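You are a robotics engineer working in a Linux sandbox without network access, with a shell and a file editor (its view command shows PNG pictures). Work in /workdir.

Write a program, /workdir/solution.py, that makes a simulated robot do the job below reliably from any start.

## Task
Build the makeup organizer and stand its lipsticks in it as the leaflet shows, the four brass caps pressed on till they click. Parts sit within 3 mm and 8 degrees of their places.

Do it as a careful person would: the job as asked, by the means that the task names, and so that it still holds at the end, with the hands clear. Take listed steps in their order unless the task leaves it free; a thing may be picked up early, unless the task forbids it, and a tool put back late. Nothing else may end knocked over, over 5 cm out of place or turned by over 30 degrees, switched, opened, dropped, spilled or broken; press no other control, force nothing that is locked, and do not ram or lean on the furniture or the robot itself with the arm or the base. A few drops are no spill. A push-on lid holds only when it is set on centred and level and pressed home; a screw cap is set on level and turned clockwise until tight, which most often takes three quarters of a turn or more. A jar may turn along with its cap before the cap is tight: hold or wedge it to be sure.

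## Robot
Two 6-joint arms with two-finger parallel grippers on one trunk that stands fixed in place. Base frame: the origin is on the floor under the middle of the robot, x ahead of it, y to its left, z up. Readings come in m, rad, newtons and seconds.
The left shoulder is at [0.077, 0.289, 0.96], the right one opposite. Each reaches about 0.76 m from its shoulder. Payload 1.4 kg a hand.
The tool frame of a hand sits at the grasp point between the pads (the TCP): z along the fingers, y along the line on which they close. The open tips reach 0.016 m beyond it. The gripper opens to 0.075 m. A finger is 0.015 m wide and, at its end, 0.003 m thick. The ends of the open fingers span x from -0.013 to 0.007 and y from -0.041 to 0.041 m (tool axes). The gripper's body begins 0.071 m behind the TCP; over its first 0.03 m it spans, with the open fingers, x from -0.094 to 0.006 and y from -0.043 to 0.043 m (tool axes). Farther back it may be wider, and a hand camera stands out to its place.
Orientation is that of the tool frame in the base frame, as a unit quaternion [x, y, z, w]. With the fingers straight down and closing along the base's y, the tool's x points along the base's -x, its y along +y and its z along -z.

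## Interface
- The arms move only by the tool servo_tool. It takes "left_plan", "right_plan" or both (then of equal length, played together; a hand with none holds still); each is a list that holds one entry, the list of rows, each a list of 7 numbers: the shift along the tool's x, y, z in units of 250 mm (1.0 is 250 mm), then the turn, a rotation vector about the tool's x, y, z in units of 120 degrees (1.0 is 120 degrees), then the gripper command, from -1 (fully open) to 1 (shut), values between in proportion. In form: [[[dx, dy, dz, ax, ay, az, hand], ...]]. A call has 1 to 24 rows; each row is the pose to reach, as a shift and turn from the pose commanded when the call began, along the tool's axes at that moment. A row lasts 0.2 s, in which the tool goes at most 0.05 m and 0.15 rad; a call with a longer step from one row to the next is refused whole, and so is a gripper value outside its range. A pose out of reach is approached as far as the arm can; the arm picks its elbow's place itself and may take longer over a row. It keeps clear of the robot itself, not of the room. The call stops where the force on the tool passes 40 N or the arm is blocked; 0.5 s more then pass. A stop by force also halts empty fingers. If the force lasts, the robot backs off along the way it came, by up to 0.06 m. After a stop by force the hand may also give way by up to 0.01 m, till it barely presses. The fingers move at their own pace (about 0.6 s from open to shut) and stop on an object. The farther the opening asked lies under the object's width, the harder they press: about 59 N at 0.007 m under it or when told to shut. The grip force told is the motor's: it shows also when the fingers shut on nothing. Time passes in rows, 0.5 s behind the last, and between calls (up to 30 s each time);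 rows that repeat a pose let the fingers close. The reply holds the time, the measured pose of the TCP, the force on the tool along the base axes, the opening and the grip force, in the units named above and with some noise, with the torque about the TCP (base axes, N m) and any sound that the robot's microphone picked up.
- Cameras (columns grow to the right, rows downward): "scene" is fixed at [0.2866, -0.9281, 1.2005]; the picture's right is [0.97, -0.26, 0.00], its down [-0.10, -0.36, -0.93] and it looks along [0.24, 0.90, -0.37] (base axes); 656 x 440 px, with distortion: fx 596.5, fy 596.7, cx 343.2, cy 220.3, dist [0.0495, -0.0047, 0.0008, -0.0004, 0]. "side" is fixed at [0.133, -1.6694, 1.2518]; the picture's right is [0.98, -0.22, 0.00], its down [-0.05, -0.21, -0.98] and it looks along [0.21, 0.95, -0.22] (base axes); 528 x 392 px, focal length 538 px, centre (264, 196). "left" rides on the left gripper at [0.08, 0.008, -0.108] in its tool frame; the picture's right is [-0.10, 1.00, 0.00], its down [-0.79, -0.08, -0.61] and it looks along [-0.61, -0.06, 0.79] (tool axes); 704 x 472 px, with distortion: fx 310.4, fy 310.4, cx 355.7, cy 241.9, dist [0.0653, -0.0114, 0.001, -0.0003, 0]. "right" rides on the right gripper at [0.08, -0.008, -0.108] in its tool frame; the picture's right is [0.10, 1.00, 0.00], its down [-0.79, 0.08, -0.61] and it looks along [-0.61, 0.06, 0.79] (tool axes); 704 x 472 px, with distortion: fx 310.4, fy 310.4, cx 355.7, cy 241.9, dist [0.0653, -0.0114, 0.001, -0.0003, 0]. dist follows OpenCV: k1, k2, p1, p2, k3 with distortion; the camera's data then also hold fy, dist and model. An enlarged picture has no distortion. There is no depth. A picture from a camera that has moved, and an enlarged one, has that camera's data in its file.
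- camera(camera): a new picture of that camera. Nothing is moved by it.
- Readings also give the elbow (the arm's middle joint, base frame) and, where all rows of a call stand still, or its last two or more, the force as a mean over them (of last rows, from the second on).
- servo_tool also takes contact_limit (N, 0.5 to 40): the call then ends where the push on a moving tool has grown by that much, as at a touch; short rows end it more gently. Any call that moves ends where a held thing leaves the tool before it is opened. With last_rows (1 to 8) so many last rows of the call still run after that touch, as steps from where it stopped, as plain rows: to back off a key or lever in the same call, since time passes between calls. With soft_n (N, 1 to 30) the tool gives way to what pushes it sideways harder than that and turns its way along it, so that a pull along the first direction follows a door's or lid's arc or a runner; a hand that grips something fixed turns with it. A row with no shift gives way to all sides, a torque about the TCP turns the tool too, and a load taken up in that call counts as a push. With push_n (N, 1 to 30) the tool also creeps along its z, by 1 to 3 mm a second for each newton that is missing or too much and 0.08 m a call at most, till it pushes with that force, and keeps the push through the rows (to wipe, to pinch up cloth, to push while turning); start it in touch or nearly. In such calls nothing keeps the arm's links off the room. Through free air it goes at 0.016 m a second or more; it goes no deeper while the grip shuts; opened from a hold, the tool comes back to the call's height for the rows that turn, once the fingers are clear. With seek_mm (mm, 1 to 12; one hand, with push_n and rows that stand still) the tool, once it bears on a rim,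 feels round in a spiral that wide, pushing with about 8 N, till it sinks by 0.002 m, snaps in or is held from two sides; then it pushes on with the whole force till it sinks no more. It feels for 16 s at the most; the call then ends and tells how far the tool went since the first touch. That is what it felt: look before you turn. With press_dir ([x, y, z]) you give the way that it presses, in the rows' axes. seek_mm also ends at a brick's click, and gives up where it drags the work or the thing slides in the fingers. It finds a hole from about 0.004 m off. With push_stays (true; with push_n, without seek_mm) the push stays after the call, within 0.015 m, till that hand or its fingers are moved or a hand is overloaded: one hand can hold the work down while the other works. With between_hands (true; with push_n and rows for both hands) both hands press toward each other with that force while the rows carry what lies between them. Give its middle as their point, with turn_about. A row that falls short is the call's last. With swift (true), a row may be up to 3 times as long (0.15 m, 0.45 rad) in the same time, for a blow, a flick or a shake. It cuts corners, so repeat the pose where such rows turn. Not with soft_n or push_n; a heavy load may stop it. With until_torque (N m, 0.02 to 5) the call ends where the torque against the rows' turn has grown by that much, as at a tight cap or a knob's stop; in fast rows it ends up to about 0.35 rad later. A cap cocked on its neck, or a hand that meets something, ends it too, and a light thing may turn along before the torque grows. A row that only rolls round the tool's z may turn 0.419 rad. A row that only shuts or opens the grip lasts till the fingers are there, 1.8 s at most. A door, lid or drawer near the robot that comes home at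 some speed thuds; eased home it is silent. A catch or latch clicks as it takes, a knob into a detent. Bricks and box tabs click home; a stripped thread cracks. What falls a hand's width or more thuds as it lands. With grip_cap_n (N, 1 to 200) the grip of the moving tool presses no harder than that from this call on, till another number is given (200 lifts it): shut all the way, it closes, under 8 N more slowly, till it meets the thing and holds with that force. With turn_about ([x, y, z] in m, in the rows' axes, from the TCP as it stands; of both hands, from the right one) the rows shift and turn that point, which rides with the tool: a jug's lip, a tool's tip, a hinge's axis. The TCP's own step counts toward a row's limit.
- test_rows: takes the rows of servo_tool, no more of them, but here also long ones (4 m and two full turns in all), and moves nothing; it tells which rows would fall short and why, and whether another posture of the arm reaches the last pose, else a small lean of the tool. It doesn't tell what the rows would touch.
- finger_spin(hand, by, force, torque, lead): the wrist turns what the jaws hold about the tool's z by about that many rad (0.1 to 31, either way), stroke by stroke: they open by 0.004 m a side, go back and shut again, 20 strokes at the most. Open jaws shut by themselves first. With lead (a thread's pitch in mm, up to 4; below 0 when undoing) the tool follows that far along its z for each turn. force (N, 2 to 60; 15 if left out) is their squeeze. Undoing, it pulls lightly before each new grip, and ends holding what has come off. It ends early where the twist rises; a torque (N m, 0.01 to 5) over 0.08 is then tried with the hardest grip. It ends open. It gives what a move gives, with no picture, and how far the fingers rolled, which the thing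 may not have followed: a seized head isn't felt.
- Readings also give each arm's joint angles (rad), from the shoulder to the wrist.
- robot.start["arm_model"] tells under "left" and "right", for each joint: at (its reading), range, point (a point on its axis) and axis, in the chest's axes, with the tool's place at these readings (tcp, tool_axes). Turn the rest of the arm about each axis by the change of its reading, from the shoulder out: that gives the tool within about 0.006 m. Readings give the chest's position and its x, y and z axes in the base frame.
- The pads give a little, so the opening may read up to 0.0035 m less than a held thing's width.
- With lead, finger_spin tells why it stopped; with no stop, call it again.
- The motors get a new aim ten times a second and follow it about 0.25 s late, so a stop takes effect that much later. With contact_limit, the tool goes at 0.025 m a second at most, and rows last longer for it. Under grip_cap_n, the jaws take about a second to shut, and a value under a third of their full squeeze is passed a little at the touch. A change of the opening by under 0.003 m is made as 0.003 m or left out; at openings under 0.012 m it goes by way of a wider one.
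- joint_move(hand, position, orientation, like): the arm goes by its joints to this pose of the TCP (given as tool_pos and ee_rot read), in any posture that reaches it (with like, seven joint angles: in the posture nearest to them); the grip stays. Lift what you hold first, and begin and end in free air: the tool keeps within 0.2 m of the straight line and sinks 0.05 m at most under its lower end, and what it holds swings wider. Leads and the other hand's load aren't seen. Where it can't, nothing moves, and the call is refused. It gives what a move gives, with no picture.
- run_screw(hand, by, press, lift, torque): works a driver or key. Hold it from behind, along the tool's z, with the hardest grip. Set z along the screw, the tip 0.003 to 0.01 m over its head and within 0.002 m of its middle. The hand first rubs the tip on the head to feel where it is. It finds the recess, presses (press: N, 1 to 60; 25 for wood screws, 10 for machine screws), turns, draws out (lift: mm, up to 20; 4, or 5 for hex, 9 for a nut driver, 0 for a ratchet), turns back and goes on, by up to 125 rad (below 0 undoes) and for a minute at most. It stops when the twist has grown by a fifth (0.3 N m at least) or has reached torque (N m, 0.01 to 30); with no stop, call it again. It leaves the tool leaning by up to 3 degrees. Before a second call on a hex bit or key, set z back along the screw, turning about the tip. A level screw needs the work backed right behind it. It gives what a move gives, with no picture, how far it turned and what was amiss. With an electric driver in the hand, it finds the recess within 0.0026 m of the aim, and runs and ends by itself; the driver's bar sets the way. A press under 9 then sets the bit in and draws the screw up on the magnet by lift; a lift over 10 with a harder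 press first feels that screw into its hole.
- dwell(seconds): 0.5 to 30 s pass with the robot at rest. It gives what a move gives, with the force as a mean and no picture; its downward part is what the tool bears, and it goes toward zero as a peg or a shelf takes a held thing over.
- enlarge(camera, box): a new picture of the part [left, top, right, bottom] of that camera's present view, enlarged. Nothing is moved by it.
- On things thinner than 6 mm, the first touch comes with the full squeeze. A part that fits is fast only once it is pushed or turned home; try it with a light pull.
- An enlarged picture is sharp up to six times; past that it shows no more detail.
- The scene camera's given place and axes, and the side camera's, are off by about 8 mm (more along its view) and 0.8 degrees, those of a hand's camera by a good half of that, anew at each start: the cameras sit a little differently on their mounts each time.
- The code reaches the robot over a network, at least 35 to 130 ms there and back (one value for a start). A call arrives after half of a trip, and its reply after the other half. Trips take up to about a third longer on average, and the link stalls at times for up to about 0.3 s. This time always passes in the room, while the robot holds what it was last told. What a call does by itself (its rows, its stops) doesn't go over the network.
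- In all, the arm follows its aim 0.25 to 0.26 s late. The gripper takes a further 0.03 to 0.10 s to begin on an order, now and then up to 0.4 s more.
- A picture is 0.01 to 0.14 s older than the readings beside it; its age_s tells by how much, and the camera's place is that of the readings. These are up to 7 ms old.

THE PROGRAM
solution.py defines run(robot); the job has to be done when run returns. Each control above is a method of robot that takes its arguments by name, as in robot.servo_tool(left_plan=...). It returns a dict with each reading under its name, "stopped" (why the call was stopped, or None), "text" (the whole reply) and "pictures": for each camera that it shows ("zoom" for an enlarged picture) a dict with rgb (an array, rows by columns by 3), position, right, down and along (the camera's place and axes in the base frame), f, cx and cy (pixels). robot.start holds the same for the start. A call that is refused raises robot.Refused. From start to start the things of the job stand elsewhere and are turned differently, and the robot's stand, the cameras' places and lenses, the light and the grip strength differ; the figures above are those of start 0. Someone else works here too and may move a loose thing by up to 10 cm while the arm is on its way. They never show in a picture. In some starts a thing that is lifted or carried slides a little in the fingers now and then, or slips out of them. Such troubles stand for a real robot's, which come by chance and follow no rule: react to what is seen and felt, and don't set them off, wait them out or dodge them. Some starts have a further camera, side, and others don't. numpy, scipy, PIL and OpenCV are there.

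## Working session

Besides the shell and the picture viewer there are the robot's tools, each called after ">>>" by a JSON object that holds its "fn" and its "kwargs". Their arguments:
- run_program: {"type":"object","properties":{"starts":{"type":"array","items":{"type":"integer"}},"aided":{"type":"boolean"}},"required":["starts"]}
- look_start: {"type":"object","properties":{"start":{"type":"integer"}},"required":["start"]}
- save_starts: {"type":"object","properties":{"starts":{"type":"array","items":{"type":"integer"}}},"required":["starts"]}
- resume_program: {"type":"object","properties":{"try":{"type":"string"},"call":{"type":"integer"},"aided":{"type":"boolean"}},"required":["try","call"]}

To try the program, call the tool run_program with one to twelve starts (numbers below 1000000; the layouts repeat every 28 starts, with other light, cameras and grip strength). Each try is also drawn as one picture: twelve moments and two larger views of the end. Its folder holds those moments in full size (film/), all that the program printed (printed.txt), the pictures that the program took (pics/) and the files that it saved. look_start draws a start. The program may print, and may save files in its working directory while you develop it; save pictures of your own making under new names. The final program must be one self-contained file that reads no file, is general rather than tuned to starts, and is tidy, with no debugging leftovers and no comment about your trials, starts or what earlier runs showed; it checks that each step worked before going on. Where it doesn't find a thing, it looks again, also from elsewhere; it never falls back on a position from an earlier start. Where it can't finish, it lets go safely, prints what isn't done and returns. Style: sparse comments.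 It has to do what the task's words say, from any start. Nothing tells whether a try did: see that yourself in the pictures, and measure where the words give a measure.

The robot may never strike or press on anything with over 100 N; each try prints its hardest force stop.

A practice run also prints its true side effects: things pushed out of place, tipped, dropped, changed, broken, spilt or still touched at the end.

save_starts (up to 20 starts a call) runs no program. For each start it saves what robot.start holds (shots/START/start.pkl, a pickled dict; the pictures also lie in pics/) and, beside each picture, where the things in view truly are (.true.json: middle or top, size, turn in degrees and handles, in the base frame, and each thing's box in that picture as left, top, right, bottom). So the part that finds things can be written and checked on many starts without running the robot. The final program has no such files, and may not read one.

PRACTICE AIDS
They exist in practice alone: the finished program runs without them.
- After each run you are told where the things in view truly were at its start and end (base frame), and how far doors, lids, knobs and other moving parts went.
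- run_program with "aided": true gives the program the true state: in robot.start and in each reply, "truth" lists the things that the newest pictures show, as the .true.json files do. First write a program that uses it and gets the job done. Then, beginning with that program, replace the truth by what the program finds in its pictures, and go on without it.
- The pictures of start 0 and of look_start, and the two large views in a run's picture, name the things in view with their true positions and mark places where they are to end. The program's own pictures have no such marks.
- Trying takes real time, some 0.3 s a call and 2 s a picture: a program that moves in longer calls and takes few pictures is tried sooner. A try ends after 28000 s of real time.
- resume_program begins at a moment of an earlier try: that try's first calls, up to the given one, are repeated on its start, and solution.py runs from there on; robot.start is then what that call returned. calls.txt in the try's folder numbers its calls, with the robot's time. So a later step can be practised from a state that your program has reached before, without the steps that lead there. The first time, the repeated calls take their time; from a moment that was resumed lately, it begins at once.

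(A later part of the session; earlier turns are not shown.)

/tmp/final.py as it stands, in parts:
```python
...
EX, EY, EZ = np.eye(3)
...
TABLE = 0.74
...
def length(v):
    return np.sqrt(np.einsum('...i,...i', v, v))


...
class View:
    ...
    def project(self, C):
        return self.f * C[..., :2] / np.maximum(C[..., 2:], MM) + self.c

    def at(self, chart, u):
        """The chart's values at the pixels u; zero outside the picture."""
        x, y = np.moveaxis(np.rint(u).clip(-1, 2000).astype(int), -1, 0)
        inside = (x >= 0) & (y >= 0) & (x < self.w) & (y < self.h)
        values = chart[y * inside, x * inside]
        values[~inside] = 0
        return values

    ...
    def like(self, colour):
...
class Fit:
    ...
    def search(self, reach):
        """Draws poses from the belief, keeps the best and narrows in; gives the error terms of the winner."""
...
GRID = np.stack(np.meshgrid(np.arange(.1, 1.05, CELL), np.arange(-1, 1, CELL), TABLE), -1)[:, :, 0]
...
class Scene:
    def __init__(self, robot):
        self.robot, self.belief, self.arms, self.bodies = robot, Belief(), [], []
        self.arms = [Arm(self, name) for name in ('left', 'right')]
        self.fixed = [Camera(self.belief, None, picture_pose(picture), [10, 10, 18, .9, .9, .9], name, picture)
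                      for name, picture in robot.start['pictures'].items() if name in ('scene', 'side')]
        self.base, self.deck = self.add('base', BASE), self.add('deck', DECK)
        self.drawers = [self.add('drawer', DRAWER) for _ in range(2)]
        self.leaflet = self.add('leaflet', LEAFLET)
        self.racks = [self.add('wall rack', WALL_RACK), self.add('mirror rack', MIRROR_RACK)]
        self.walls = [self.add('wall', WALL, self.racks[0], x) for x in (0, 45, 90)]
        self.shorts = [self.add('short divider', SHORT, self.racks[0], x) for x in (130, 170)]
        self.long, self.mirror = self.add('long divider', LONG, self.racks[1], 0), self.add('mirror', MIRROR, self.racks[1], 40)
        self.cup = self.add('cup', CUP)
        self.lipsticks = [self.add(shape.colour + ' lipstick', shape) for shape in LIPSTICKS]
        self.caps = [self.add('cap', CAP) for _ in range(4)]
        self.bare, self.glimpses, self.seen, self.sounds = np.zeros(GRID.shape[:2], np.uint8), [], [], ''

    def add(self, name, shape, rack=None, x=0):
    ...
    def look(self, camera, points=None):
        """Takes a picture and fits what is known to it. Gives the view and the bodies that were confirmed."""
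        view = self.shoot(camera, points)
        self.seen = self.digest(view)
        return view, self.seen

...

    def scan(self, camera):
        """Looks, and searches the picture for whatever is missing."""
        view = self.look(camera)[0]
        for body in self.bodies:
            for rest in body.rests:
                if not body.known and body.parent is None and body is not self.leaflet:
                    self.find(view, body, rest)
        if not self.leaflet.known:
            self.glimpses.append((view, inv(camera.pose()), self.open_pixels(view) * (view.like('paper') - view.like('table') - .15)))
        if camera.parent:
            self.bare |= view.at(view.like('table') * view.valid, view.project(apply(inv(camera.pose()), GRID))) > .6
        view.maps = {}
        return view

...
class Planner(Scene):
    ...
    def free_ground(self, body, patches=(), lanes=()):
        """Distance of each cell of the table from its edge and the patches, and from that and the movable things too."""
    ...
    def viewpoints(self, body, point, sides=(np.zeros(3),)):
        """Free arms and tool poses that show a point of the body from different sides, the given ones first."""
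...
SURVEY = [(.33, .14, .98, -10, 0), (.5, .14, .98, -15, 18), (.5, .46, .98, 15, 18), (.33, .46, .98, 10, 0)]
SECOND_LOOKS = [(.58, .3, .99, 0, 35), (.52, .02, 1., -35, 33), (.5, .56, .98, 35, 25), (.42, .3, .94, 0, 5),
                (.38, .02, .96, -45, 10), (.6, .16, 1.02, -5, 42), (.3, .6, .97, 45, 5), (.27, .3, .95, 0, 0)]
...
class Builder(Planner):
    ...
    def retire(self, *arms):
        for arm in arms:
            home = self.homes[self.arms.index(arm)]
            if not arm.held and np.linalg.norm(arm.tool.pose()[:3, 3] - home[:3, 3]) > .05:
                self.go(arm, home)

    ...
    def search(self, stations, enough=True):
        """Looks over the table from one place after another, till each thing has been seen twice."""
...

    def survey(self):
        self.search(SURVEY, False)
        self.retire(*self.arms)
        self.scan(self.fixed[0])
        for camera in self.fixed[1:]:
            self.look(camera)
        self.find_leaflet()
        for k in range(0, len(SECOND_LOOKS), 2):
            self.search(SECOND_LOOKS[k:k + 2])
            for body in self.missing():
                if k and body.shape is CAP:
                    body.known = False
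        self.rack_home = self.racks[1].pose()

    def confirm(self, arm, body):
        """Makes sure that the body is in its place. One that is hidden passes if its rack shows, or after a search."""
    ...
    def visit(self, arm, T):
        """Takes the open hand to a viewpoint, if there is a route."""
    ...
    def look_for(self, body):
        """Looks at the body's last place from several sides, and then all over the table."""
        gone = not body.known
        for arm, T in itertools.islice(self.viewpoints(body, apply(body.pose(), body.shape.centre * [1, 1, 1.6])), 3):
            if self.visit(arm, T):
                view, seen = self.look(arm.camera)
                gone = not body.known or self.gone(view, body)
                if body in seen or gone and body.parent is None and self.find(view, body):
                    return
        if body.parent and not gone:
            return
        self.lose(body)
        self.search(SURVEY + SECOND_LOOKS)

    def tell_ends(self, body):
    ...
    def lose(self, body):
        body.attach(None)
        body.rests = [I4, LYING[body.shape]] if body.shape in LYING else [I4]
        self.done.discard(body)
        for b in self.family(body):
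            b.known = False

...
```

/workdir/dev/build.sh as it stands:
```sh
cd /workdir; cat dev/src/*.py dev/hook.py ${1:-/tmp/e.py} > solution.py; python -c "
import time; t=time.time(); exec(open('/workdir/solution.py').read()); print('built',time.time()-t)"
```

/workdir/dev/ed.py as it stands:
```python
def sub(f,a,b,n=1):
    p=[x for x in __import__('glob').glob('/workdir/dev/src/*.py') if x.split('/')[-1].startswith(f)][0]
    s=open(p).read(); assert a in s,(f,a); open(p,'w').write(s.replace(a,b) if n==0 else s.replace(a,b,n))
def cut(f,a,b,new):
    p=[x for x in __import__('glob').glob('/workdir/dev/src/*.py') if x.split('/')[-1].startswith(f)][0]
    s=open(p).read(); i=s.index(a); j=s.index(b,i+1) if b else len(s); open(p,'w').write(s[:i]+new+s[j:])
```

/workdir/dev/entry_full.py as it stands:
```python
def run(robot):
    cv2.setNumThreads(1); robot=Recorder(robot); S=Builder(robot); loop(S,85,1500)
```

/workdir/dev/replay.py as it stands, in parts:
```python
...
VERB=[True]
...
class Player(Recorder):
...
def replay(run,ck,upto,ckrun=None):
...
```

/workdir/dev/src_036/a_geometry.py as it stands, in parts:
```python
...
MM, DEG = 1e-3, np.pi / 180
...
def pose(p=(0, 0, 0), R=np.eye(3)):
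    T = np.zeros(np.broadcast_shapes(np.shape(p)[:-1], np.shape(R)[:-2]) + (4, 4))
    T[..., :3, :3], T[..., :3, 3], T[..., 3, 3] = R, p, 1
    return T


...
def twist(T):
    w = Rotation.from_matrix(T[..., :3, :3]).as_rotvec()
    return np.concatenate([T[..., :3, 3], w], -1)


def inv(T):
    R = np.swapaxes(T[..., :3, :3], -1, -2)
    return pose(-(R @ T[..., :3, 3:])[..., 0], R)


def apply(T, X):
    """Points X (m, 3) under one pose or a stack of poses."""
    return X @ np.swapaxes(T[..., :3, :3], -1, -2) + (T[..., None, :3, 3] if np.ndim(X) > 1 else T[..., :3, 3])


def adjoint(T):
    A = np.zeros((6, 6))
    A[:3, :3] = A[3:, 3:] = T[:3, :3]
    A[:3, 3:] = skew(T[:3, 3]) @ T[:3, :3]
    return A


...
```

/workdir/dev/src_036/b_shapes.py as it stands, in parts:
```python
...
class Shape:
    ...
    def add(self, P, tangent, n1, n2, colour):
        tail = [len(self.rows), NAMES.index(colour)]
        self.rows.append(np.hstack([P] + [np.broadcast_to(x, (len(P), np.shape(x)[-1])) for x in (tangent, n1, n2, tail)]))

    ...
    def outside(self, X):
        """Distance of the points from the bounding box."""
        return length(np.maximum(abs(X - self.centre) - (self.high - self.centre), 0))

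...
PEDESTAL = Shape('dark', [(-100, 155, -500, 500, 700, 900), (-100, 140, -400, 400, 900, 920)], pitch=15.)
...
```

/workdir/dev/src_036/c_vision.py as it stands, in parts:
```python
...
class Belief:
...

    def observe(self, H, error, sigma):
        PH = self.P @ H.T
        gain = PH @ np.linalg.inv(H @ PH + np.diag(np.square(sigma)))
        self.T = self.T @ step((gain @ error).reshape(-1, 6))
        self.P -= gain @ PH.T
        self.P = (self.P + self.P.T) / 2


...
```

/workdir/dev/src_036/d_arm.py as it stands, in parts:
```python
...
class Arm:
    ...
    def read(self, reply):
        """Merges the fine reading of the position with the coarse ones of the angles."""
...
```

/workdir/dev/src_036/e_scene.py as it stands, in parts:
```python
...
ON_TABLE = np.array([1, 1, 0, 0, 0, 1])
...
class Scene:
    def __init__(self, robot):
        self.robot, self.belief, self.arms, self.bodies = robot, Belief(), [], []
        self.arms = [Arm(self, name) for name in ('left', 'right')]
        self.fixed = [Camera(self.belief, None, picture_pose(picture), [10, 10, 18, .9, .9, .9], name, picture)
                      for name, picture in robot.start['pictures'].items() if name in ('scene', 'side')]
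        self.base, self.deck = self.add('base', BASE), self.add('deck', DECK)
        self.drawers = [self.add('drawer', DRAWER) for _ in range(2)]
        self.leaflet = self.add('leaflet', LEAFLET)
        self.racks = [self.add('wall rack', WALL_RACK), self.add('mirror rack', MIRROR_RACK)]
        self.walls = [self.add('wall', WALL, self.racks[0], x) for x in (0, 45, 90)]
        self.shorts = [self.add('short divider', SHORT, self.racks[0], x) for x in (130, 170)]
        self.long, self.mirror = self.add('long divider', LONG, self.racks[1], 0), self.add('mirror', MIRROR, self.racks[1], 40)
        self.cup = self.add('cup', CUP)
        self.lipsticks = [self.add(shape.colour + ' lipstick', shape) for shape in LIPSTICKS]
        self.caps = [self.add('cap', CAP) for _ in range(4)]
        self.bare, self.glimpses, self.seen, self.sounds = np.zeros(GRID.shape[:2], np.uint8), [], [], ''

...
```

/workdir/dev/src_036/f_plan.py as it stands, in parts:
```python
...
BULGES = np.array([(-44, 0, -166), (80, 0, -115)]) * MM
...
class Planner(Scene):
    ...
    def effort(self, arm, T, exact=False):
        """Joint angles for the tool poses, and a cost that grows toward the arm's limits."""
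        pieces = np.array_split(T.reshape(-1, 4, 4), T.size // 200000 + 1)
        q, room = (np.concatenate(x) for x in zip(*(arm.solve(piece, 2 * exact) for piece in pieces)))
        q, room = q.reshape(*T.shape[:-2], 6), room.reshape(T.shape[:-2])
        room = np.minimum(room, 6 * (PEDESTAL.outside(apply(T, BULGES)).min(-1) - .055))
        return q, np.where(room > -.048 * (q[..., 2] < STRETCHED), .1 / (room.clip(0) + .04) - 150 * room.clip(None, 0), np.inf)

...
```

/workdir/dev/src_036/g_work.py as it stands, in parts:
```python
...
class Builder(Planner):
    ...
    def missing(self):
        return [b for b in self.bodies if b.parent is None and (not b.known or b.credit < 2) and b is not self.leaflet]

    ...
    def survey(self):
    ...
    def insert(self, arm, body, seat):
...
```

```bash
cd /workdir; python - <<'E'
import sys; sys.path.insert(0,'dev')
from ed import *
sub('c_','''    def observe(self, H, error, sigma):
''','''    def anchor(self, frames, terms):
        """No picture can tell these error terms of the first frame, so the others are measured from it."""
        M = np.eye(len(self.P))
        for frame in frames:
            M[frame.dims, frames[0].dims] -= adjoint(inv(frame.local) @ frames[0].local) * terms
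        self.P = M @ self.P @ M.T

    def observe(self, H, error, sigma):
''')
sub('e_','''        self.base, self.deck = self.add(''','''        self.belief.anchor([arm.links[0] for arm in self.arms] + self.fixed, ON_TABLE)
        self.base, self.deck = self.add(''')
sub('f_','''        room = np.minimum(room, 6 * (PEDESTAL.outside(apply(T, BULGES)).min(-1) - .055))
''','''        bulges = apply(arm.nominal[0] @ inv(arm.links[0].local), apply(T, BULGES))
        room = np.minimum(room, 6 * (PEDESTAL.outside(bulges).min(-1) - .055))
''')
E
grep -n "def apply" -A4 dev/src/a_geometry.py; sed -n 40,60p dev/replay.py
cat > /tmp/sv.py <<'E'
exec(open('/workdir/dev/replay.py').read())
cv2.setNumThreads(1); VERB[0]=False
Scene.look=_look; Scene.digest=_digest
for run in sys.argv[1:]:
    R=Player(run,0,60); S=Builder(R); R.S=S; L=[]
    log=lambda *a:L.append(' '.join(map(str,a)))
    try: S.survey()
    except Halt: pass
    tr={t['name']:np.array(t['centre']) for t in R.start['truth']}
    e=[np.round((apply(b.pose(),b.shape.centre)-tr[n])[:2]/MM).astype(int).tolist() for b,n in ((S.base,'organizer base'),(S.deck,'organizer deck'),(S.mirror,'framed mirror panel'),(S.cup,'green brush cup')) if n in tr]
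    print(run,[np.round(twist(inv(a.nominal[0])@a.links[0].local)[[0,1,2,5]]/[MM,MM,MM,DEG]).astype(int).tolist() for a in S.arms],e,[b.name for b in S.missing()],[l[:60] for l in L if 'look s' in l][:2],flush=True)
E
export OMP_NUM_THREADS=1 OPENBLAS_NUM_THREADS=1; timeout 550 python /tmp/sv.py 036_start188 036_start203 036_start176 036_start180 036_start177 > /tmp/o1 2>&1 & timeout 550 python /tmp/sv.py 035_start170 033_start163 035_start165 033_start150 036_start190 > /tmp/o2 2>&1; wait; cut -c1-330 /tmp/o1 /tmp/o2
```

```text
79:def apply(T, X):
80-    """Points X (m, 3) under one pose or a stack of poses."""
81-    return X @ np.swapaxes(T[..., :3, :3], -1, -2) + (T[..., None, :3, 3] if np.ndim(X) > 1 else T[..., :3, 3])
82-
83-
    sh=Scene.shoot
    def shoot(S,c,p=None):
        v=sh(S,c,p)
        if R.n>=upto: S.view=v; raise Halt()
        return v
    Scene.shoot=shoot
    try:
        while True:
            try: S.next_move()
            except Trouble as t: log('TROUBLE',t)
    except Halt: pass
    Scene.shoot=sh
    return S,S.view
def show(S,view,bodies,name='/tmp/m.png',k=2):
    im=cv2.resize(view.image.astype(np.uint8)[...,::-1],None,fx=k,fy=k,interpolation=cv2.INTER_CUBIC); f=Fit(view,bodies,S.blockers); f.sample(); f.linearise()
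    o,w=view.match(f.u,f.normal,f.rim,f.colours,1.2*max(1,view.f*MM/np.median(f.depth)/5))
    for u,x in zip(f.u,w): cv2.circle(im,tuple(np.rint(((u+.5)*k-.5)*8).astype(int)),8,(0,255,0) if x>.4 else (0,0,255),-1,cv2.LINE_AA,3)
    if name: cv2.imwrite(name,im)
    return im
036_start188 [[0, 0, -2, 0], [35, 2, 0, 2]] [[29, 20], [17, 22], [35, 24], [34, 13]] [] ['  look scene base 0.72/267 deck 0.64/270 drawer 0.74/112 dra', '  look side base 0.53/190 deck 0.62/143 drawer 0.55/40 drawe']
036_start203 [[0, 0, 0, 0], [-18, -2, -1, 0]] [[-2, -5], [0, -5], [-4, -6], [-3, -4]] [] ['  look scene base 0.81/290 deck 0.65/216 drawer 0.72/96 draw', '  look side base 0.51/97 deck 0.65/101 drawer 0.67/72 drawer']
036_start176 [[0, 0, -2, 0], [15, 5, -1, 1]] [[16, 7], [12, 8], [19, 7], [21, 4]] [] ['  look scene base 0.72/334 deck 0.67/228 drawer 0.64/112 dra', '  look side base 0.74/314 deck 0.64/199 drawer 0.60/98 drawe']
MISMATCH 19 {'camera': 'scene'} {'camera': 'right'}
036_start180 [[0, 0, -1, 0], [-20, -5, 0, 0]] [[-18, -9], [-16, -12], [-21, -9], [-21, -11]] [] []
036_start177 [[0, 0, -4, 0], [0, -3, -1, 0]] [[-6, -5], [-5, -5], [-6, -6], [-5, -6]] ['cap'] ['  look scene base 0.81/310 deck 0.72/239 drawer 0.73/103 dra', '  look side base 0.61/160 deck 0.73/133 drawer 0.61/74 drawe']
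MISMATCH 20 {'camera': 'scene'} {'camera': 'right'}
035_start170 [[0, 0, 0, 0], [7, -2, -1, 0]] [[3, -3], [2, -2], [4, -3], [4, -4]] [] []
033_start163 [[0, 0, 0, 0], [5, -7, 0, 1]] [[4, -2], [3, -1], [6, -1], [8, -3]] [] ['  look scene base 0.66/282 deck 0.62/192 drawer 0.73/84 draw', '  look side base 0.82/312 deck 0.86/377 drawer 0.83/120 draw']
035_start165 [[0, 0, 0, 0], [-3, -7, 0, -1]] [[-2, -2], [-2, -1], [-1, -3], [-1, -4]] [] ['  look scene base 0.70/265 deck 0.65/260 drawer 0.64/86 draw', '  look side base 0.83/277 deck 0.80/301 drawer 0.76/137 draw']
033_start150 [[0, 0, 1, 0], [2, 1, 0, 0]] [[1, -2], [1, -2], [1, -2], [0, -3]] [] ['  look scene base 0.76/260 deck 0.62/190 drawer 0.74/107 dra', '  look side base 0.55/145 deck 0.62/112 drawer 0.62/72 drawe']
036_start190 [[0, 0, 0, 0], [9, -3, -1, 0]] [[0, -2], [0, -2], [0, -3], [0, -4]] [] ['  look scene base 0.78/344 deck 0.69/320 drawer 0.68/117 dra', '  look side base 0.52/183 deck 0.58/128 drawer 0.72/68 drawe']
```

```bash
cd /workdir; python - <<'E'
import sys; sys.path.insert(0,'dev')
from ed import *
sub('e_','''        self.bare, self.glimpses, self.seen, self.sounds = np.zeros(GRID.shape[:2], np.uint8), [], [], ''
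''','''        self.bare, self.swept = np.zeros((2, *GRID.shape[:2]), np.uint8)
        self.glimpses, self.seen, self.sounds = [], [], ''
''')
sub('e_','''    def scan(self, camera):
        """Looks, and searches the picture for whatever is missing."""
        view = self.look(camera)[0]
''','''    def scan(self, camera, points=None):
        """Looks, and searches the picture for whatever is missing."""
        view = self.look(camera, points)[0]
''')
sub('e_','''            self.bare |= view.at(view.like('table') * view.valid, view.project(apply(inv(camera.pose()), GRID))) > .6
''','''            bare = view.at(view.like('table') * view.valid, view.project(apply(inv(camera.pose()), GRID))) > .6
            self.bare, self.swept = self.bare | bare, self.swept | bare
''')
sub('g_','''    def survey(self):
''','''    def comb(self):
        """Searches enlarged pictures of the scene camera, then each patch of the table that has not shown as bare."""
        for tile in TILES:
            if not all(b.known for b in self.missing()):
                self.retire(*self.arms)
                self.scan(self.fixed[0], tile)
        for k in range(10):
            if not self.missing():
                return
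            body = max(self.missing(), key=lambda b: b.known)
            blind = (self.free_ground(body)[1] > 0) & (self.swept == 0) & (GRID[..., 0] < .85)
            chart = cv2.GaussianBlur(cv2.erode(blind.astype(np.float32), np.ones((2, 2))), (0, 0), 1.5)
            point = body.pose()[:3, 3] if body.known and k % 2 == 0 else GRID.reshape(-1, 3)[chart.argmax()]
            self.swept |= length(GRID - point) < .04
            for arm, T in itertools.islice(self.viewpoints(body, point + EZ * .005), 2):
                if self.missing() and self.visit(arm, T):
                    self.scan(arm.camera)
            log('   combed', point, [(b.name, b.known) for b in self.missing()])

    def hunt(self):
        self.swept[:] = 0
        self.search(SURVEY + SECOND_LOOKS)
        self.comb()

    def survey(self):
''')
sub('g_','''                    body.known = False
        self.rack_home = self.racks[1].pose()
''','''                    body.known = False
        self.rack_home = self.racks[1].pose()
        self.comb()
''')
sub('g_','''        self.lose(body)
        self.search(SURVEY + SECOND_LOOKS)
''','''        self.lose(body)
        self.hunt()
''')
sub('g_','''                self.lose(body)
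            self.search(SURVEY + SECOND_LOOKS)
''','''                self.lose(body)
            self.hunt()
''')
sub('g_','''HOMES = ''','''TILES = np.array([[(x + u, y + v, TABLE) for u in (-.14, .14) for v in (-.14, .14)] for x in (.44, .7) for y in np.arange(-.52, .6, .26)])
HOMES = ''')
E
sh dev/build.sh dev/entry_full.py; grep -n "TROUBLE" runs/036*/log.txt | grep -v 188 | grep -v "not to be found" | cut -c1-120; grep -n "END rack" runs/036*/log.txt | cut -c1-90; python dev/final.py 036 | cut -c1-330
```

```text
built 1.0939080715179443
runs/036_start176/log.txt:275:TROUBLE the cap is not where it was 
runs/036_start176/log.txt:544:TROUBLE the drawer is not shut 
runs/036_start178/log.txt:568:TROUBLE the drawer is not where it was 
runs/036_start180/log.txt:245:TROUBLE the wall has moved 
runs/036_start180/log.txt:968:TROUBLE no way to move the short divider 
runs/036_start180/log.txt:971:TROUBLE no way to move the short divider 
runs/036_start186/log.txt:520:TROUBLE the drawer is not shut 
runs/036_start190/log.txt:221:TROUBLE the cap is not where it was 
runs/036_start190/log.txt:663:TROUBLE the drawer is not shut 
runs/036_start203/log.txt:124:TROUBLE the red lipstick has moved 
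runs/036_start203/log.txt:357:TROUBLE the cap is not where it was 
runs/036_start203/log.txt:515:TROUBLE the cap did not click 
runs/036_start203/log.txt:606:TROUBLE the drawer is not shut 
runs/036_start176/log.txt:993:END rack [  2.92  33.12 -24.68]
runs/036_start177/log.txt:1452:END rack [ 22.54  -2.52 -21.8 ]
runs/036_start178/log.txt:1077:END rack [  0.53   5.57 -21.22]
runs/036_start180/log.txt:1327:END rack [ -7.1   -9.71 -25.93]
runs/036_start182/log.txt:979:END rack [-12.28   1.16 -16.53]
runs/036_start184/log.txt:1099:END rack [-3.13 -2.64 -7.37]
runs/036_start186/log.txt:979:END rack [  8.21 -16.15 -24.75]
runs/036_start188/log.txt:1645:END rack [ 27.65 -15.33 -15.17]
runs/036_start190/log.txt:1092:END rack [ -0.9    4.28 -25.5 ]
runs/036_start191/log.txt:1003:END rack [-5.08 17.33 10.04]
runs/036_start194/log.txt:995:END rack [-12.13   4.97 -24.59]
runs/036_start203/log.txt:1118:END rack [ 33.44 -15.84 -15.85]
036_start176 cup -0.8 0.9 849 t0 | drawer -1.3 -0.4 777 y0 t0 | drawer 0.3 0.0 777 y0 t0 | orange -0.7 2.1 850 t0 | short -1.3 0.4 829 y0 t0 | short -1.6 -0.1 829 y0 t0 | wall -1.3 -0.8 776 y0 t0
036_start177 cap 0.7 -1.1 819 t0 | cup -1.0 -1.3 849 t0 | drawer -1.1 -0.2 777 y0 t0 | drawer 0.8 0.3 777 y0 t0 | orange -1.9 -0.5 850 t0 | purple -1.2 1.0 850 t0 | red -1.1 1.1 850 t0 | short -1.1 -0.5 829 y0 t0
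036_start178 drawer 0.5 -0.1 777 y0 t0 | drawer -0.7 -1.2 777 y1 t0 | mirror -1.2 0.0 867 y0 t0 | orange -1.9 -0.7 850 t0 | purple -2.1 0.3 850 t0 | red -1.3 0.3 850 t0 | short -1.8 -0.1 829 y0 t0
036_start180 cup -0.4 1.4 849 t0 | drawer -1.4 0.4 777 y0 t0 | drawer -0.7 0.3 777 y0 t0 | orange -0.6 1.2 850 t0 | purple -1.4 2.6 850 t0 | red 0.6 1.7 850 t0 | short 0.1 1.4 829 y0 t0 | short -0.5 1.8 829 y2 t0
036_start182 cup -0.7 1.0 849 t0 | deck -0.9 1.1 819 y0 t0 | drawer 0.7 -0.0 777 y0 t0 | drawer 0.4 0.7 777 y0 t0 | long -1.3 0.7 829 y0 t0 | mirror -0.9 1.3 867 y0 t0 | orange -1.3 1.6 850 t0 | purple -1.5 1.1 850 t0 | red -1.8 0.6 850 t0 | short -2.0 1.0 829 y0 t0
036_start184 drawer -0.4 -0.7 777 y-1 t0 | drawer -1.0 0.6 777 y0 t0 | orange -1.4 1.0 850 t0 | purple -0.6 1.4 850 t0 | red -0.9 1.9 850 t0 | wall -0.4 -1.1 776 y-1 t0 | wall -0.6 1.3 776 y0 t0
036_start186 deck 0.9 1.1 819 y0 t0 | drawer -0.4 0.7 777 y0 t0 | drawer 0.2 1.0 777 y0 t0 | long 0.9 1.4 829 y-1 t0 | purple 1.2 1.7 850 t0 | red -0.1 2.1 850 t0 | short 1.7 0.7 829 y0 t0 | short 1.3 1.1 829 y0 t0 | wall 0.5 1.3 776 y0 t0
036_start188 orange -1.9 0.9 850 t0 | purple 0.9 -1.2 850 t0
036_start190 drawer -0.3 -0.6 777 y0 t0 | drawer -2.2 0.6 777 y0 t0 | orange 0.3 1.9 850 t0
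036_start191 drawer 0.3 -0.4 777 y0 t0 | drawer -0.9 0.4 777 y-1 t0 | mirror 1.0 1.0 867 y0 t0 | orange -1.3 -0.2 850 t0 | red 0.0 1.9 850 t0 | wall -1.1 0.8 776 y0 t0
036_start194 cup 1.2 0.8 849 t0 | drawer 0.7 -0.0 777 y0 t0 | drawer 0.3 -0.3 777 y0 t0 | mirror 1.3 3.1 867 y0 t3
036_start203 cup 1.1 2.1 849 t0 | deck 0.9 1.1 819 y0 t0 | drawer -0.4 0.7 777 y0 t0 | drawer -0.8 1.0 777 y0 t0 | long 0.9 1.4 829 y0 t0 | orange -0.7 2.1 850 t0 | red -1.1 2.0 850 t0 | short 1.7 0.7 829 y0 t0
```

```bash
cd /workdir; grep -h "END mirror" runs/03[356]*/log.txt | cut -c1-80 | awk '{printf "%s  ", substr($0,16)} NR%3==0{print ""}'; grep -n "placed mirror" -B22 runs/036_start194/log.txt | cut -c1-170; grep -n "inspected mirror" runs/036_start194/log.txt; grep -n "^DECK\|^MIRROR \|^WALL \|^LONG\|^SHORT" -A5 dev/src/b_shapes.py | cut -c1-200 | head -40; for b in 033 035; do python dev/final.py $b | grep -o "start[0-9]*\|mirror[^|]*\|wall[^|]*t[1-9]\|short[^|]*t[1-9]\|long[^|]*t[1-9]" | tr '\n' ' '; done
```

```text
 [-0.48  0.28 -0.33  0.18  0.03  0.25]   [-0.62  0.15 -0.11 -0.08  0.07 -0.16]  e   
 [-0.76 -0.21 -0.04 -0.07  0.11  0.18]   [ 0.38  0.24 -0.14  0.01 -0.1  -0.06]   [-0.78  0.42 -0.14  0.03 -0.12 -0.11]  
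 [-0.01 -0.05 -0.05  0.23  0.01  0.07]   [-0.14 -0.36 -0.06 -0.04 -0.05  0.02]  e   
 [-0.64 -0.06 -0.19  0.07  0.19  0.15]  e    [ 0.73 -0.05 -0.16 -0.04  0.05  0.32]  
 [-0.78  0.1  -0.12 -0.01  0.07 -0.32]   [ 0.46 -0.23  0.08 -0.07  0.1   0.27]   [-0.16  0.44 -0.11  0.14  0.04 -0.06]  
 [ 0.14  0.63 -0.17  0.08  0.06 -0.07]   [-0.02  0.21 -0.17  0.03  0.03 -0.02]   [-0.48 -0.14 -0.31  0.22 -0.05  0.05]  
 [-0.44 -0.21 -0.01  0.01 -0.05 -0.02]   [ 0.51  0.46 -0.09  0.04 -0.04 -0.29]   [-0.87  0.48 -0.19  0.09  0.07 -0.  ]  
 [ 0.57  0.16 -0.14 -0.02  0.03  0.1 ]   [-0.21 -0.04 -0.06  0.05 -0.07 -0.02]   [-0.93 -0.1  -0.14  0.21  0.06 -0.12]  
 [-0.97 -0.19 -0.15  0.27  0.08 -0.04]   [-1.   -0.17  0.05 -0.    0.08 -0.32]   [-0.67  0.41 -0.2  -0.08  0.02 -0.01]  
 [ 0.38  0.09 -0.03 -0.09 -0.1  -0.28]   [ 0.28  0.21  0.06  0.   -0.12  0.18]   [ 0.39  0.39 -0.18  0.16  0.    0.23]  
 [ 0.8  -0.04 -0.12  0.19 -0.03  0.05]   [0.48 0.18 0.12 0.17 0.03 0.42]   [-0.8   0.42 -0.19  0.    0.02 -0.03]  
 [ 0.82  0.24 -0.33 -0.09 -0.04  0.18]   [ 0.4  -0.28 -0.01 -2.78  0.09 -0.04]   [-1.44  0.37 -0.12  0.29  0.09 -0.16]  
799-  look side base 0.79/55 deck 0.79/273 drawer 0.30/34 drawer 0.23/74 wall 0.71/27 wall 0.74/25 short di 0.86/40 short di 0.86/33 long div 0.89/51 mirror 0.83/186 cup 
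800-  picture 652
801-   cross side True
802-   scene [-4.1   0.37 24.18  0.02  2.75  0.1 ] sd [0.28 0.08 0.18 0.07 0.17 0.05]
803-     drive [ 5.    0.   11.99  0.   -3.    0.  ] [ 3.81  0.31 14.71  0.08 -2.79  0.05]
804-     drive [ 5.  0. 10.  0. -3.  0.] [ 5.24 -0.33 14.13 -0.01 -3.11  0.15]
805-     drive [ 5.    1.17  9.13  0.   -3.    0.  ] [ 5.29  0.48 11.4   0.2  -3.14 -0.01]
806-   passed 2 [ 5.29  0.48 11.4   0.2  -3.14 -0.01]
807-     drive [-2.    0.48 10.4   0.   -3.    0.  ] [-1.22  0.01 10.53  0.29 -3.29  0.05]
808-   passed 0 [-1.22  0.01 10.53  0.29 -3.29  0.05]
809-     drive [-1.    0.01  6.    0.   -1.64  0.  ] [-1.16 -0.52 10.28  0.29 -1.99  0.01]
810-     drive [-1.    0.01  6.    0.   -1.64  0.  ] [-1.21 -0.72  9.85  0.22 -1.91 -0.01]
811-     drive [-1.    0.01  4.85  0.   -1.64  0.61] [-1.64 -0.69  8.1   0.08 -1.83  0.18]
812-     drive [-1.    0.01  6.    0.   -1.64  0.18] [-0.91  0.54  6.68  0.35 -1.76 -0.05]
813-   passed 2 [-0.91  0.54  6.68  0.35 -1.76 -0.05]
814-     drive [-0.61  0.01 -1.32  0.    0.    0.18] [ 0.8  -0.1   5.48 -0.23 -0.92  0.45]
815-   passed 2 [ 0.8  -0.1   5.48 -0.23 -0.92  0.45]
816-     drive [-0.61  0.01 -2.52  0.    0.    0.18] [ 0.77  0.18  2.58 -0.05 -0.57  0.17]
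817-     drive [-0.61  0.01 -3.    0.    0.    0.18] [ 0.97  0.15  0.83 -0.08 -0.58  0.19]
818-   caught 2 [ 0.97  0.15  0.83 -0.08 -0.58  0.19]
819-  look right deck 0.79/87 short di 0.89/59 short di 1.00/3 long div 0.80/54 mirror 0.84/43 cup 0.53/34 red lips 0.92/21 purple l 0.90/31 orange l 0.83/67 cap 0.63/21 
820-  picture 670
821:placed mirror [ 0.09 -0.02  0.08 -2.67  0.11  0.08]
975:   inspected mirror 3 True [ 0.4  -0.28 -0.01 -2.78  0.09 -0.04] [0.05 0.06 0.04 0.04 0.03 0.02]
200:DECK = Shape('wood', [(-135, 135, -65, 65, 0, 8)] + fence(-42, -14, 41.9, 27.4, 4.1, 4.1, 8, 30)
201-             + fence(0, 46, 70.7, 2.9, 4.1, 5.2, 8, 24)
202-             + [(x, x + 2.8, y, y + 2.2, 8, 29.3) for x in (-83.9, -2.9) for y in (-18.1, -12.1)],
203-             [(mm(x, y, 0), [(3.6, 8.01), (3.6, 8)], 'wood') for x, y in RODS]
204-             + [(mm(58, -12, 0), [(29.4, 8), (29.4, 17.6), (25.7, 17.6), (25.7, 8)], 'wood')])
205:WALL = Shape('wood', [(-4, 4, -55, 55, 0, 56)], pitch=1.5)
206:LONG = Shape('white', [(-41.5, 41.5, -1.5, 1.5, 0, 17)] + slotted(-41.5, 41.5, 1.5, 17, 34, [(-14.4, 1.8), (14.4, 1.8)]),
207-             bevel=.2, pitch=1.)
208:SHORT = Shape('white', [(-1.5, 1.5, -27, 27, 17, 34), (-1.5, 1.5, -27, -1.8, 0, 17), (-1.5, 1.5, 1.8, 27, 0, 17)],
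209-              bevel=.2, pitch=1.)
210:MIRROR = Shape('pink', [(-70, 70, -2.5, 2.5, 0, 110)], pitch=1.5)
211-MIRROR.inner = MIRROR.inner[((abs(MIRROR.inner[:, 0]) > 64 * MM) | (MIRROR.inner[:, 2] > 104 * MM)) & (MIRROR.inner[:, 2] > 15 * MM)]
212-DRAWER_BLOCK = Shape('pink', [(-45, 45, -46.5, 61.7, 0, 47)])
213-DRAWER = Shape('pink', [(-45, 45, -46.5, 61.7, 0, 2)] + fence(0, 7.6, 42.2, 51.3, 2.8, 2.8, 2, 47),
214-               [(mm(0, -46.5, 23) @ turn(EX * 90 * DEG), [(3.9, 0), (3.9, 7.5), (7.8, 7.5), (7.8, 13.5), (5.8, 15.5), (0, 15.5)],
215-                 'gold')], bevel=1.)
start150 start151 mirror -1.3 1.7 867 y0 t0  start153 start154 mirror -1.1 -0.7 867 y0 t0  start155 mirror 0.9 1.3 867 y0 t0  start156 mirror -2.0 0.3 867 y0 t0  start157 start158 start159 start160 start161 start163 start164 mirror -1.6 1.0 867 y0 t0  start165 mirror 1.2 0.0 867 y0 t0  short 0.6 0.9 829 y0 t2 start166 start167 short 0.4 0.6 829 y0 t2 start168 start169 start170 start171 short -0.6 0.4 829 y2 t2 start172 mirror -1.4 -0.1 867 y0 t0  start173 start174 start175 mirror -0.2 -1.6 867 y0 t0  
```

```bash
cd /workdir; sed -n 478,560p runs/036_start203/log.txt | grep -v picture | cut -c1-150; sed -n 960,975p runs/036_start180/log.txt | cut -c1-200
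```

```text
  look left base 0.52/19 deck 0.72/235 mirror 0.72/62 cap 0.69/50 cap 0.80/22
  look left base 0.78/32 deck 0.66/59 cap 0.59/38 cap 0.61/39
   watch [-0.7  -1.   12.69  0.88 -0.79  0.01] sd [0.15 0.8  0.08 0.94 0.67 1.31]
  look scene base 0.70/241 deck 0.93/528 wall 0.83/17 wall 0.89/17 cap 0.91/31 cap 0.80/24
   cross scene True
   scene [-0.65 -2.7  12.66  0.16 -0.98  0.  ] sd [0.15 0.19 0.06 0.63 0.63 1.31]
  look left base 0.76/33 deck 0.70/68 cap 0.59/40 cap 0.68/43
   watch [-1.8  -0.22 12.2   0.25 -0.74  0.  ] sd [0.08 0.46 0.07 0.74 0.41 1.29]
  look scene base 0.70/247 deck 0.93/525 wall 0.83/17 wall 0.89/17 cap 0.92/31 cap 0.81/28
   cross scene True
   scene [-1.81 -0.31 12.23  0.51 -0.82  0.  ] sd [0.08 0.16 0.06 0.55 0.4  1.28]
     drive [0.   0.   4.44 0.   0.   0.  ] [-2.49  2.23 10.1   0.71  0.67 -0.03]
     drive [-1.37  1.23  5.1   0.    0.    0.  ] [-2.23  2.6   8.1   0.45  0.43 -0.07]
     drive [-2.23  2.6   0.1   0.    0.    0.  ] [-5.62  6.59  8.09  1.06  0.96 -0.08]
     drive [-4.38  5.75  3.09  0.    0.    0.  ] [-5.7   6.66  5.87  0.58  0.51 -0.07]
     drive [-5.7   6.66 -2.13  0.    0.    0.  ] [-5.91  7.21  0.37  0.36  0.3  -0.1 ]
   passed 2 [-5.91  7.21  0.37  0.36  0.3  -0.1 ]
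   press 4 [-6.23  5.17 -0.33  1.2   1.46 -0.02] 
   press 7 [-5.96  4.72 -0.89  1.1   1.44 -0.01] 
   press 10 [-5.23  3.23 -2.9   0.67  1.19 -0.01] 
EVENT 387 715.2 stopped in row 5 (left hand): the arm was blocked (hand on something outside); the commanded pose is now the measured one | None
    the left arm was stopped: stopped in row 5 (left hand): the arm was blocked (hand on something outside); the commanded pose is now the measured on
   press 13 [-8.24  8.51  3.12  2.35  2.3  -0.05] 
EVENT 388 717.9 stopped in row 8 (left hand): the arm was blocked (hand on something outside); the commanded pose is now the measured one | None
    the left arm was stopped: stopped in row 8 (left hand): the arm was blocked (hand on something outside); the commanded pose is now the measured on
   press 16 [-9.52  7.11  3.01  1.52  2.15 -0.03] 
EVENT 389 720.6 stopped in row 8 (left hand): the arm was blocked (hand on something outside); the commanded pose is now the measured one | None
    the left arm was stopped: stopped in row 8 (left hand): the arm was blocked (hand on something outside); the commanded pose is now the measured on
   press 20 [-7.82  5.26 -0.53  1.11  2.19 -0.02] 
EVENT 390 723.3 stopped in row 8 (left hand): the arm was blocked (hand on something outside); the commanded pose is now the measured one | None
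    the left arm was stopped: stopped in row 8 (left hand): the arm was blocked (hand on something outside); the commanded pose is now the measured on
   press 24 [-7.53  4.26 -0.24  0.93  2.27 -0.02] 
TROUBLE the cap did not click 
  look left base 0.54/21 deck 0.67/230 mirror 0.70/61 cap 0.33/51 cap 0.72/25
  look scene base 0.76/213 deck 0.72/316 drawer 0.66/75 drawer 0.74/73 wall rac 0.77/186 mirror r 0.78/93 wall 0.80/5 wall 0.30/3 wall 0.74/3 short di
  look left base 0.45/19 deck 0.54/228 mirror 0.72/58 cap 0.21/50 cap 0.74/23
   refit base
  look left base 0.78/34 deck 0.69/71 cap 0.54/32 cap 0.71/41
   watch [-0.21  0.59 13.23 -0.16  0.29  0.  ] sd [0.08 0.56 0.07 0.79 0.35 1.3 ]
  look scene base 0.68/252 deck 0.93/528 wall 0.79/17 wall 0.86/17 cap 0.87/35 cap 0.75/29
   cross scene True
   scene [-0.22  0.93 13.18 -0.49  0.22  0.  ] sd [0.07 0.17 0.06 0.55 0.34 1.3 ]
     drive [0.   0.   5.47 0.   0.   0.  ] [ 0.59 -0.46  6.36 -0.28 -0.23 -0.11]
     drive [ 0.    0.   -1.64  0.    0.    0.  ] [ 0.49  0.21  5.48 -0.1  -0.19 -0.21]
     drive [-0.89 -0.38  0.48  0.    0.    0.  ] [-0.07 -0.25  5.54 -0.07 -0.34 -0.02]
     drive [ 1.42 -0.1   0.54  0.    0.    0.  ] [ 0.92  0.19  4.69  0.19 -0.21 -0.08]
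     drive [ 3.21 -0.32  0.54  0.    0.    0.  ] [ 1.33  0.07  4.06  0.25 -0.1   0.15]
     drive [ 5.31 -0.45  0.54  0.    0.    0.  ] [ 1.93 -0.19  2.02  0.5   0.47  0.24]
   passed 2 [ 1.93 -0.19  2.02  0.5   0.47  0.24]
   press 4 [ 0.6  -0.84  0.11 -0.04 -0.48 -0.  ] 
   press 7 [ 1.35 -1.18 -2.12 -0.26 -0.29 -0.  ] snap
placed cap [ 0.09  0.01  0.01  0.01 -0.01  0.  ]
CHECKPOINT 411  cpu 177 rss 375
plan drawer left row 103 tilt 10 skew 0 0 cost 0.4 0.5 0.9 seat []
  look left base 0.83/75 deck 0.84/22 drawer 0.54/123 drawer 0.47/473 wall 0.87/16 cup 0.68/76 red lips 0.70/18 purple l 0.73/90 cap 0.51/23
   refit drawer
  look left base 0.82/75 deck 0.79/30 drawer 0.69/92 drawer 0.58/485 wall 0.88/20 cup 0.69/65 red lips 0.74/2 purple l 0.83/87 cap 0.51/25
took drawer miss 4.6 gap 2.5 56.9
   in hand [-0.92 -0.01  3.7   0.01 -0.02  0.01]
  look left base 0.83/73 deck 0.81/24 drawer 0.72/70 drawer 0.51/431 wall 0.84/17 cup 0.64/82 red lips 0.85/9 purple l 0.79/87 cap 0.54/23
   in hand [-0.73  0.37  0.69 -1.55 -0.14 -0.19]
  look left base 0.76/103 deck 0.80/303 drawer 0.28/38 drawer 0.54/437 wall 0.14/5 wall 0.84/21 wall 0.83/6 orange l 0.86/98 cap 0.52/5 cap 0.83/13
   refit drawer
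  look left base 0.72/119 deck 0.75/339 drawer 0.83/46 drawer 0.41/464 wall 0.78/16 wall 0.72/16 wall 0.65/7 orange l 0.87/53 cap 0.71/10
   refit drawer
   watch [  0.2   -3.44 128.65   0.51   0.4   -1.25] sd [0.11 0.12 0.14 0.1  0.08 0.07]
  look scene base 0.76/377 deck 0.86/500 drawer 0.71/138 drawer 0.63/215 wall 0.81/41 wall 0.82/3 cup 0.64/102 purple l 0.72/187 cap 0.60/62 cap 0.75/
   pushed [ 3.79 -1.03 -2.64 -0.14 -1.41  0.76]
  look left base 0.62/229 deck 0.73/425 drawer 0.26/82 drawer 0.41/92 wall rac 0.83/90 mirror r 0.60/30 wall 0.65/18 wall 0.62/16 wall 0.86/17 short di 0.84/27 short di 0.71/31 long div 0.66/31 mirror
   faint drawer
  picture 801
   inspected drawer 1 True [-0.66 -1.2  -0.52 -0.01 -1.39 -0.04] [0.25 0.21 0.1  0.1  0.1  0.28]
CHECKPOINT 801  cpu 308 rss 395
rack for short divider now inf best 40.0 tried 9 of 357/380
site: stay 16.0 best 16.0 ideal 16.0
TROUBLE no way to move the short divider 
rack for short divider now inf best 40.0 tried 9 of 357/380
site: stay 16.0 best 16.0 ideal 16.0
TROUBLE no way to move the short divider 
rack for short divider now inf best 40.0 tried 9 of 357/380
site: stay 16.0 best 11.7 ideal 11.2 left deck [0.5  0.08] 170 []
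  look left deck 0.82/465 wall rac 0.79/193 mirror r 0.58/173 short di 0.57/69 long div 0.67/76 mirror 0.65/177 cap 0.90/13 cap 0.62/29
  picture 803
```

```bash
cd /workdir; wc -l dev/src/*.py; cat dev/src/fz_fit.py
```

```text
   110 dev/src/a_geometry.py
   237 dev/src/b_shapes.py
   303 dev/src/c_vision.py
   256 dev/src/d_arm.py
   325 dev/src/e_scene.py
   660 dev/src/f_plan.py
   117 dev/src/fz_fit.py
   672 dev/src/g_work.py
  2680 total


# ---------------------------------------------------------------- fitting a part in

ALONG, ACROSS, YAW = np.eye(6)[[0, 1, 5]]
# Length, bearing from the leading corner to the other, and tilt of the plates that go in corner first.
LEAD_IN = {WALL: (.11, -90 * DEG, 3 * DEG), LONG: (.083, 0, 5 * DEG), MIRROR: (.14, 0, 3 * DEG)}


class Fitting:
    """A held part on its way into a seat. Its state is the shift and turn of a frame on it from that frame's place."""

    def __init__(self, arm, body, seat, attempt):
        self.arm, self.body, self.seat, self.attempt = arm, body, seat, attempt
        self.aim, self.push, self.span = np.array([0, 0, seat.mouth + 5 * MM, 0, 0, 0]), np.zeros(3), 0
        self.frame, self.lever = mm(0, 60, 23) @ seat.axes if seat.short else seat.axes, body.shape.radius
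        if body.shape in LEAD_IN:
            self.lever, bearing, tilt = LEAD_IN[body.shape]
            self.aim[[0, 4]] = 5 * MM, -tilt
            frames = spin(bearing + np.pi * np.arange(2 - (body.shape is WALL))) @ pose(-EX * self.lever / 2)
            self.frame = frames[arm.solve(self.tool(self.aim, frames))[1].argmax()]
        self.foot = apply(body.local, self.frame[:3, 3])

    def state(self):
        return twist(inv(self.seat.pose() @ self.frame) @ self.body.pose() @ self.frame)

    def height(self, axis):
        state = self.state()
        return state[axis] + max(-state[4] * self.span, 0)

    def tool(self, state, frame=None):
        frame = self.frame if frame is None else frame
        return self.seat.pose() @ frame @ pose(state[:3]) @ turn(state[3:]) @ inv(self.body.local @ frame)

    def drive(self, state, rest=2):
        axes = (self.seat.pose() @ self.frame)[:3, :3]
        self.arm.play([self.arm.solve(self.tool(state))[0]], axes @ self.push, self.foot, rest, free=False)
        log('     drive', state / np.repeat([MM, DEG], 3), self.state() / np.repeat([MM, DEG], 3))

    def rub(self, axis, point, swept):
        """Slides the caught part toward a state under a light push; True if it gets past the catch."""
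        now, top, scale = self.state(), self.height(axis), np.array([1, 1, 1, 1, 1, self.lever])
        target = np.where(swept, now, self.aim)
        target[axis] = now[axis] - 5 * MM
        ahead = miss = (point - now) * swept * scale
        for k in range(7):
            target += unit(miss) / scale * (1.5 + .3 * k) * MM
            self.drive(target, 1)
            if self.height(axis) < top - 1.5 * MM:
                self.aim = np.where(swept, self.state(), self.aim)
                return True
            miss = (point - self.state()) * swept * scale
            if miss @ unit(ahead) < .3 * MM:
                break
        return False

    def waypoints(self, sweeps):
        for sweep in sweeps:
            yield self.aim
            sweep = sweep / [1, 1, 1, 1, 1, self.lever] * (2.5 + .8 * self.attempt) * MM
            yield from self.aim + np.outer((1, -1) if (self.aim - self.state()) @ sweep > 0 else (-1, 1), sweep)

    def advance(self, axis, enough, end, *sweeps):
        """Lowers one coordinate toward the end till it is low enough. Where the part catches, it is swept about."""
        points, caught, lead = iter(()), np.inf, 8 * MM
        while self.height(axis) > enough:
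            before, target = self.height(axis), self.aim.copy()
            target[axis] = max(self.state()[axis] - lead, end)
            wanted = min(self.state()[axis] - target[axis], 8 * MM)
            self.drive(target)
            if self.height(axis) < max(before - max(wanted / 3, MM), enough):
                continue
            if not sweeps and lead < 15 * MM and target[axis] > end:
                lead += 5 * MM
                continue
            if self.height(axis) < caught - 4 * MM:
                points, caught = self.waypoints(sweeps), self.height(axis)
            if not any(self.rub(axis, point, np.any(sweeps, 0)) for point in points):
                log('   caught', axis, self.state() / np.repeat([MM, DEG], 3))
                return False
        self.aim[axis] = self.state()[axis] - MM
        log('   passed', axis, self.state() / np.repeat([MM, DEG], 3))
        return True

    def lead_in(self):
        """One corner goes in and along to the slot's end; then the other is swung over the slot."""
        mouth = self.seat.mouth
        if not self.advance(2, mouth - 2.8 * MM, mouth - 6 * MM, ACROSS):
            return False
        if self.body.shape is not LONG:
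            self.aim[1] = self.state()[1]
        self.aim[2] = max(self.state()[2], mouth - 5 * MM) - MM
        self.push = -EX * .8 - EZ * .3
        self.advance(0, 1.2 * MM, -2 * MM, *[ACROSS] * (self.body.shape is LONG))
        self.aim[[0, 1, 4]] = -MM, self.state()[1], -min(mouth / 2.4, 4 * MM) / self.lever
        self.span = self.lever
        self.advance(2, mouth - min(mouth / 3, 3.5 * MM), mouth - 10 * MM, YAW)
        self.aim[[0, 4]], self.push = (self.state()[0] + .3 * MM, 0), np.zeros(3)
        return True

    def run(self):
        """True if the part went in."""
        seat, shape = self.seat, self.body.shape
        sweeps = [ALONG, ACROSS] if shape in (SHORT, DRAWER) or self.attempt % 2 == 0 else [(ALONG + s * ACROSS) * .7 for s in (1, -1)]
        if shape in LEAD_IN and not self.lead_in() or shape is SHORT and not self.advance(2, 19.5 * MM, 0, ACROSS, ALONG):
            return False
        sweeps = [YAW] if shape in LEAD_IN else [] if shape in LIPSTICKS or not seat.mouth else sweeps + [YAW] * (shape is DECK)
        enough = seat.short + min((seat.mouth - seat.short) * .55, 12 * MM)
        if seat.mouth and not self.advance(2, enough, seat.short - 3 * MM, *sweeps):
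            return False
        if shape in LIPSTICKS and seat.parent:
            self.advance(2, 6 * MM, 3 * MM)
            self.aim[2] = 2 * MM
            self.arm.settle(self.tool(self.aim), self.foot, .8 * MM, 4)
        elif shape is not CAP or not seat.parent:
            self.advance(2, seat.short + .6 * MM, seat.short - 3 * MM)
        return True
```

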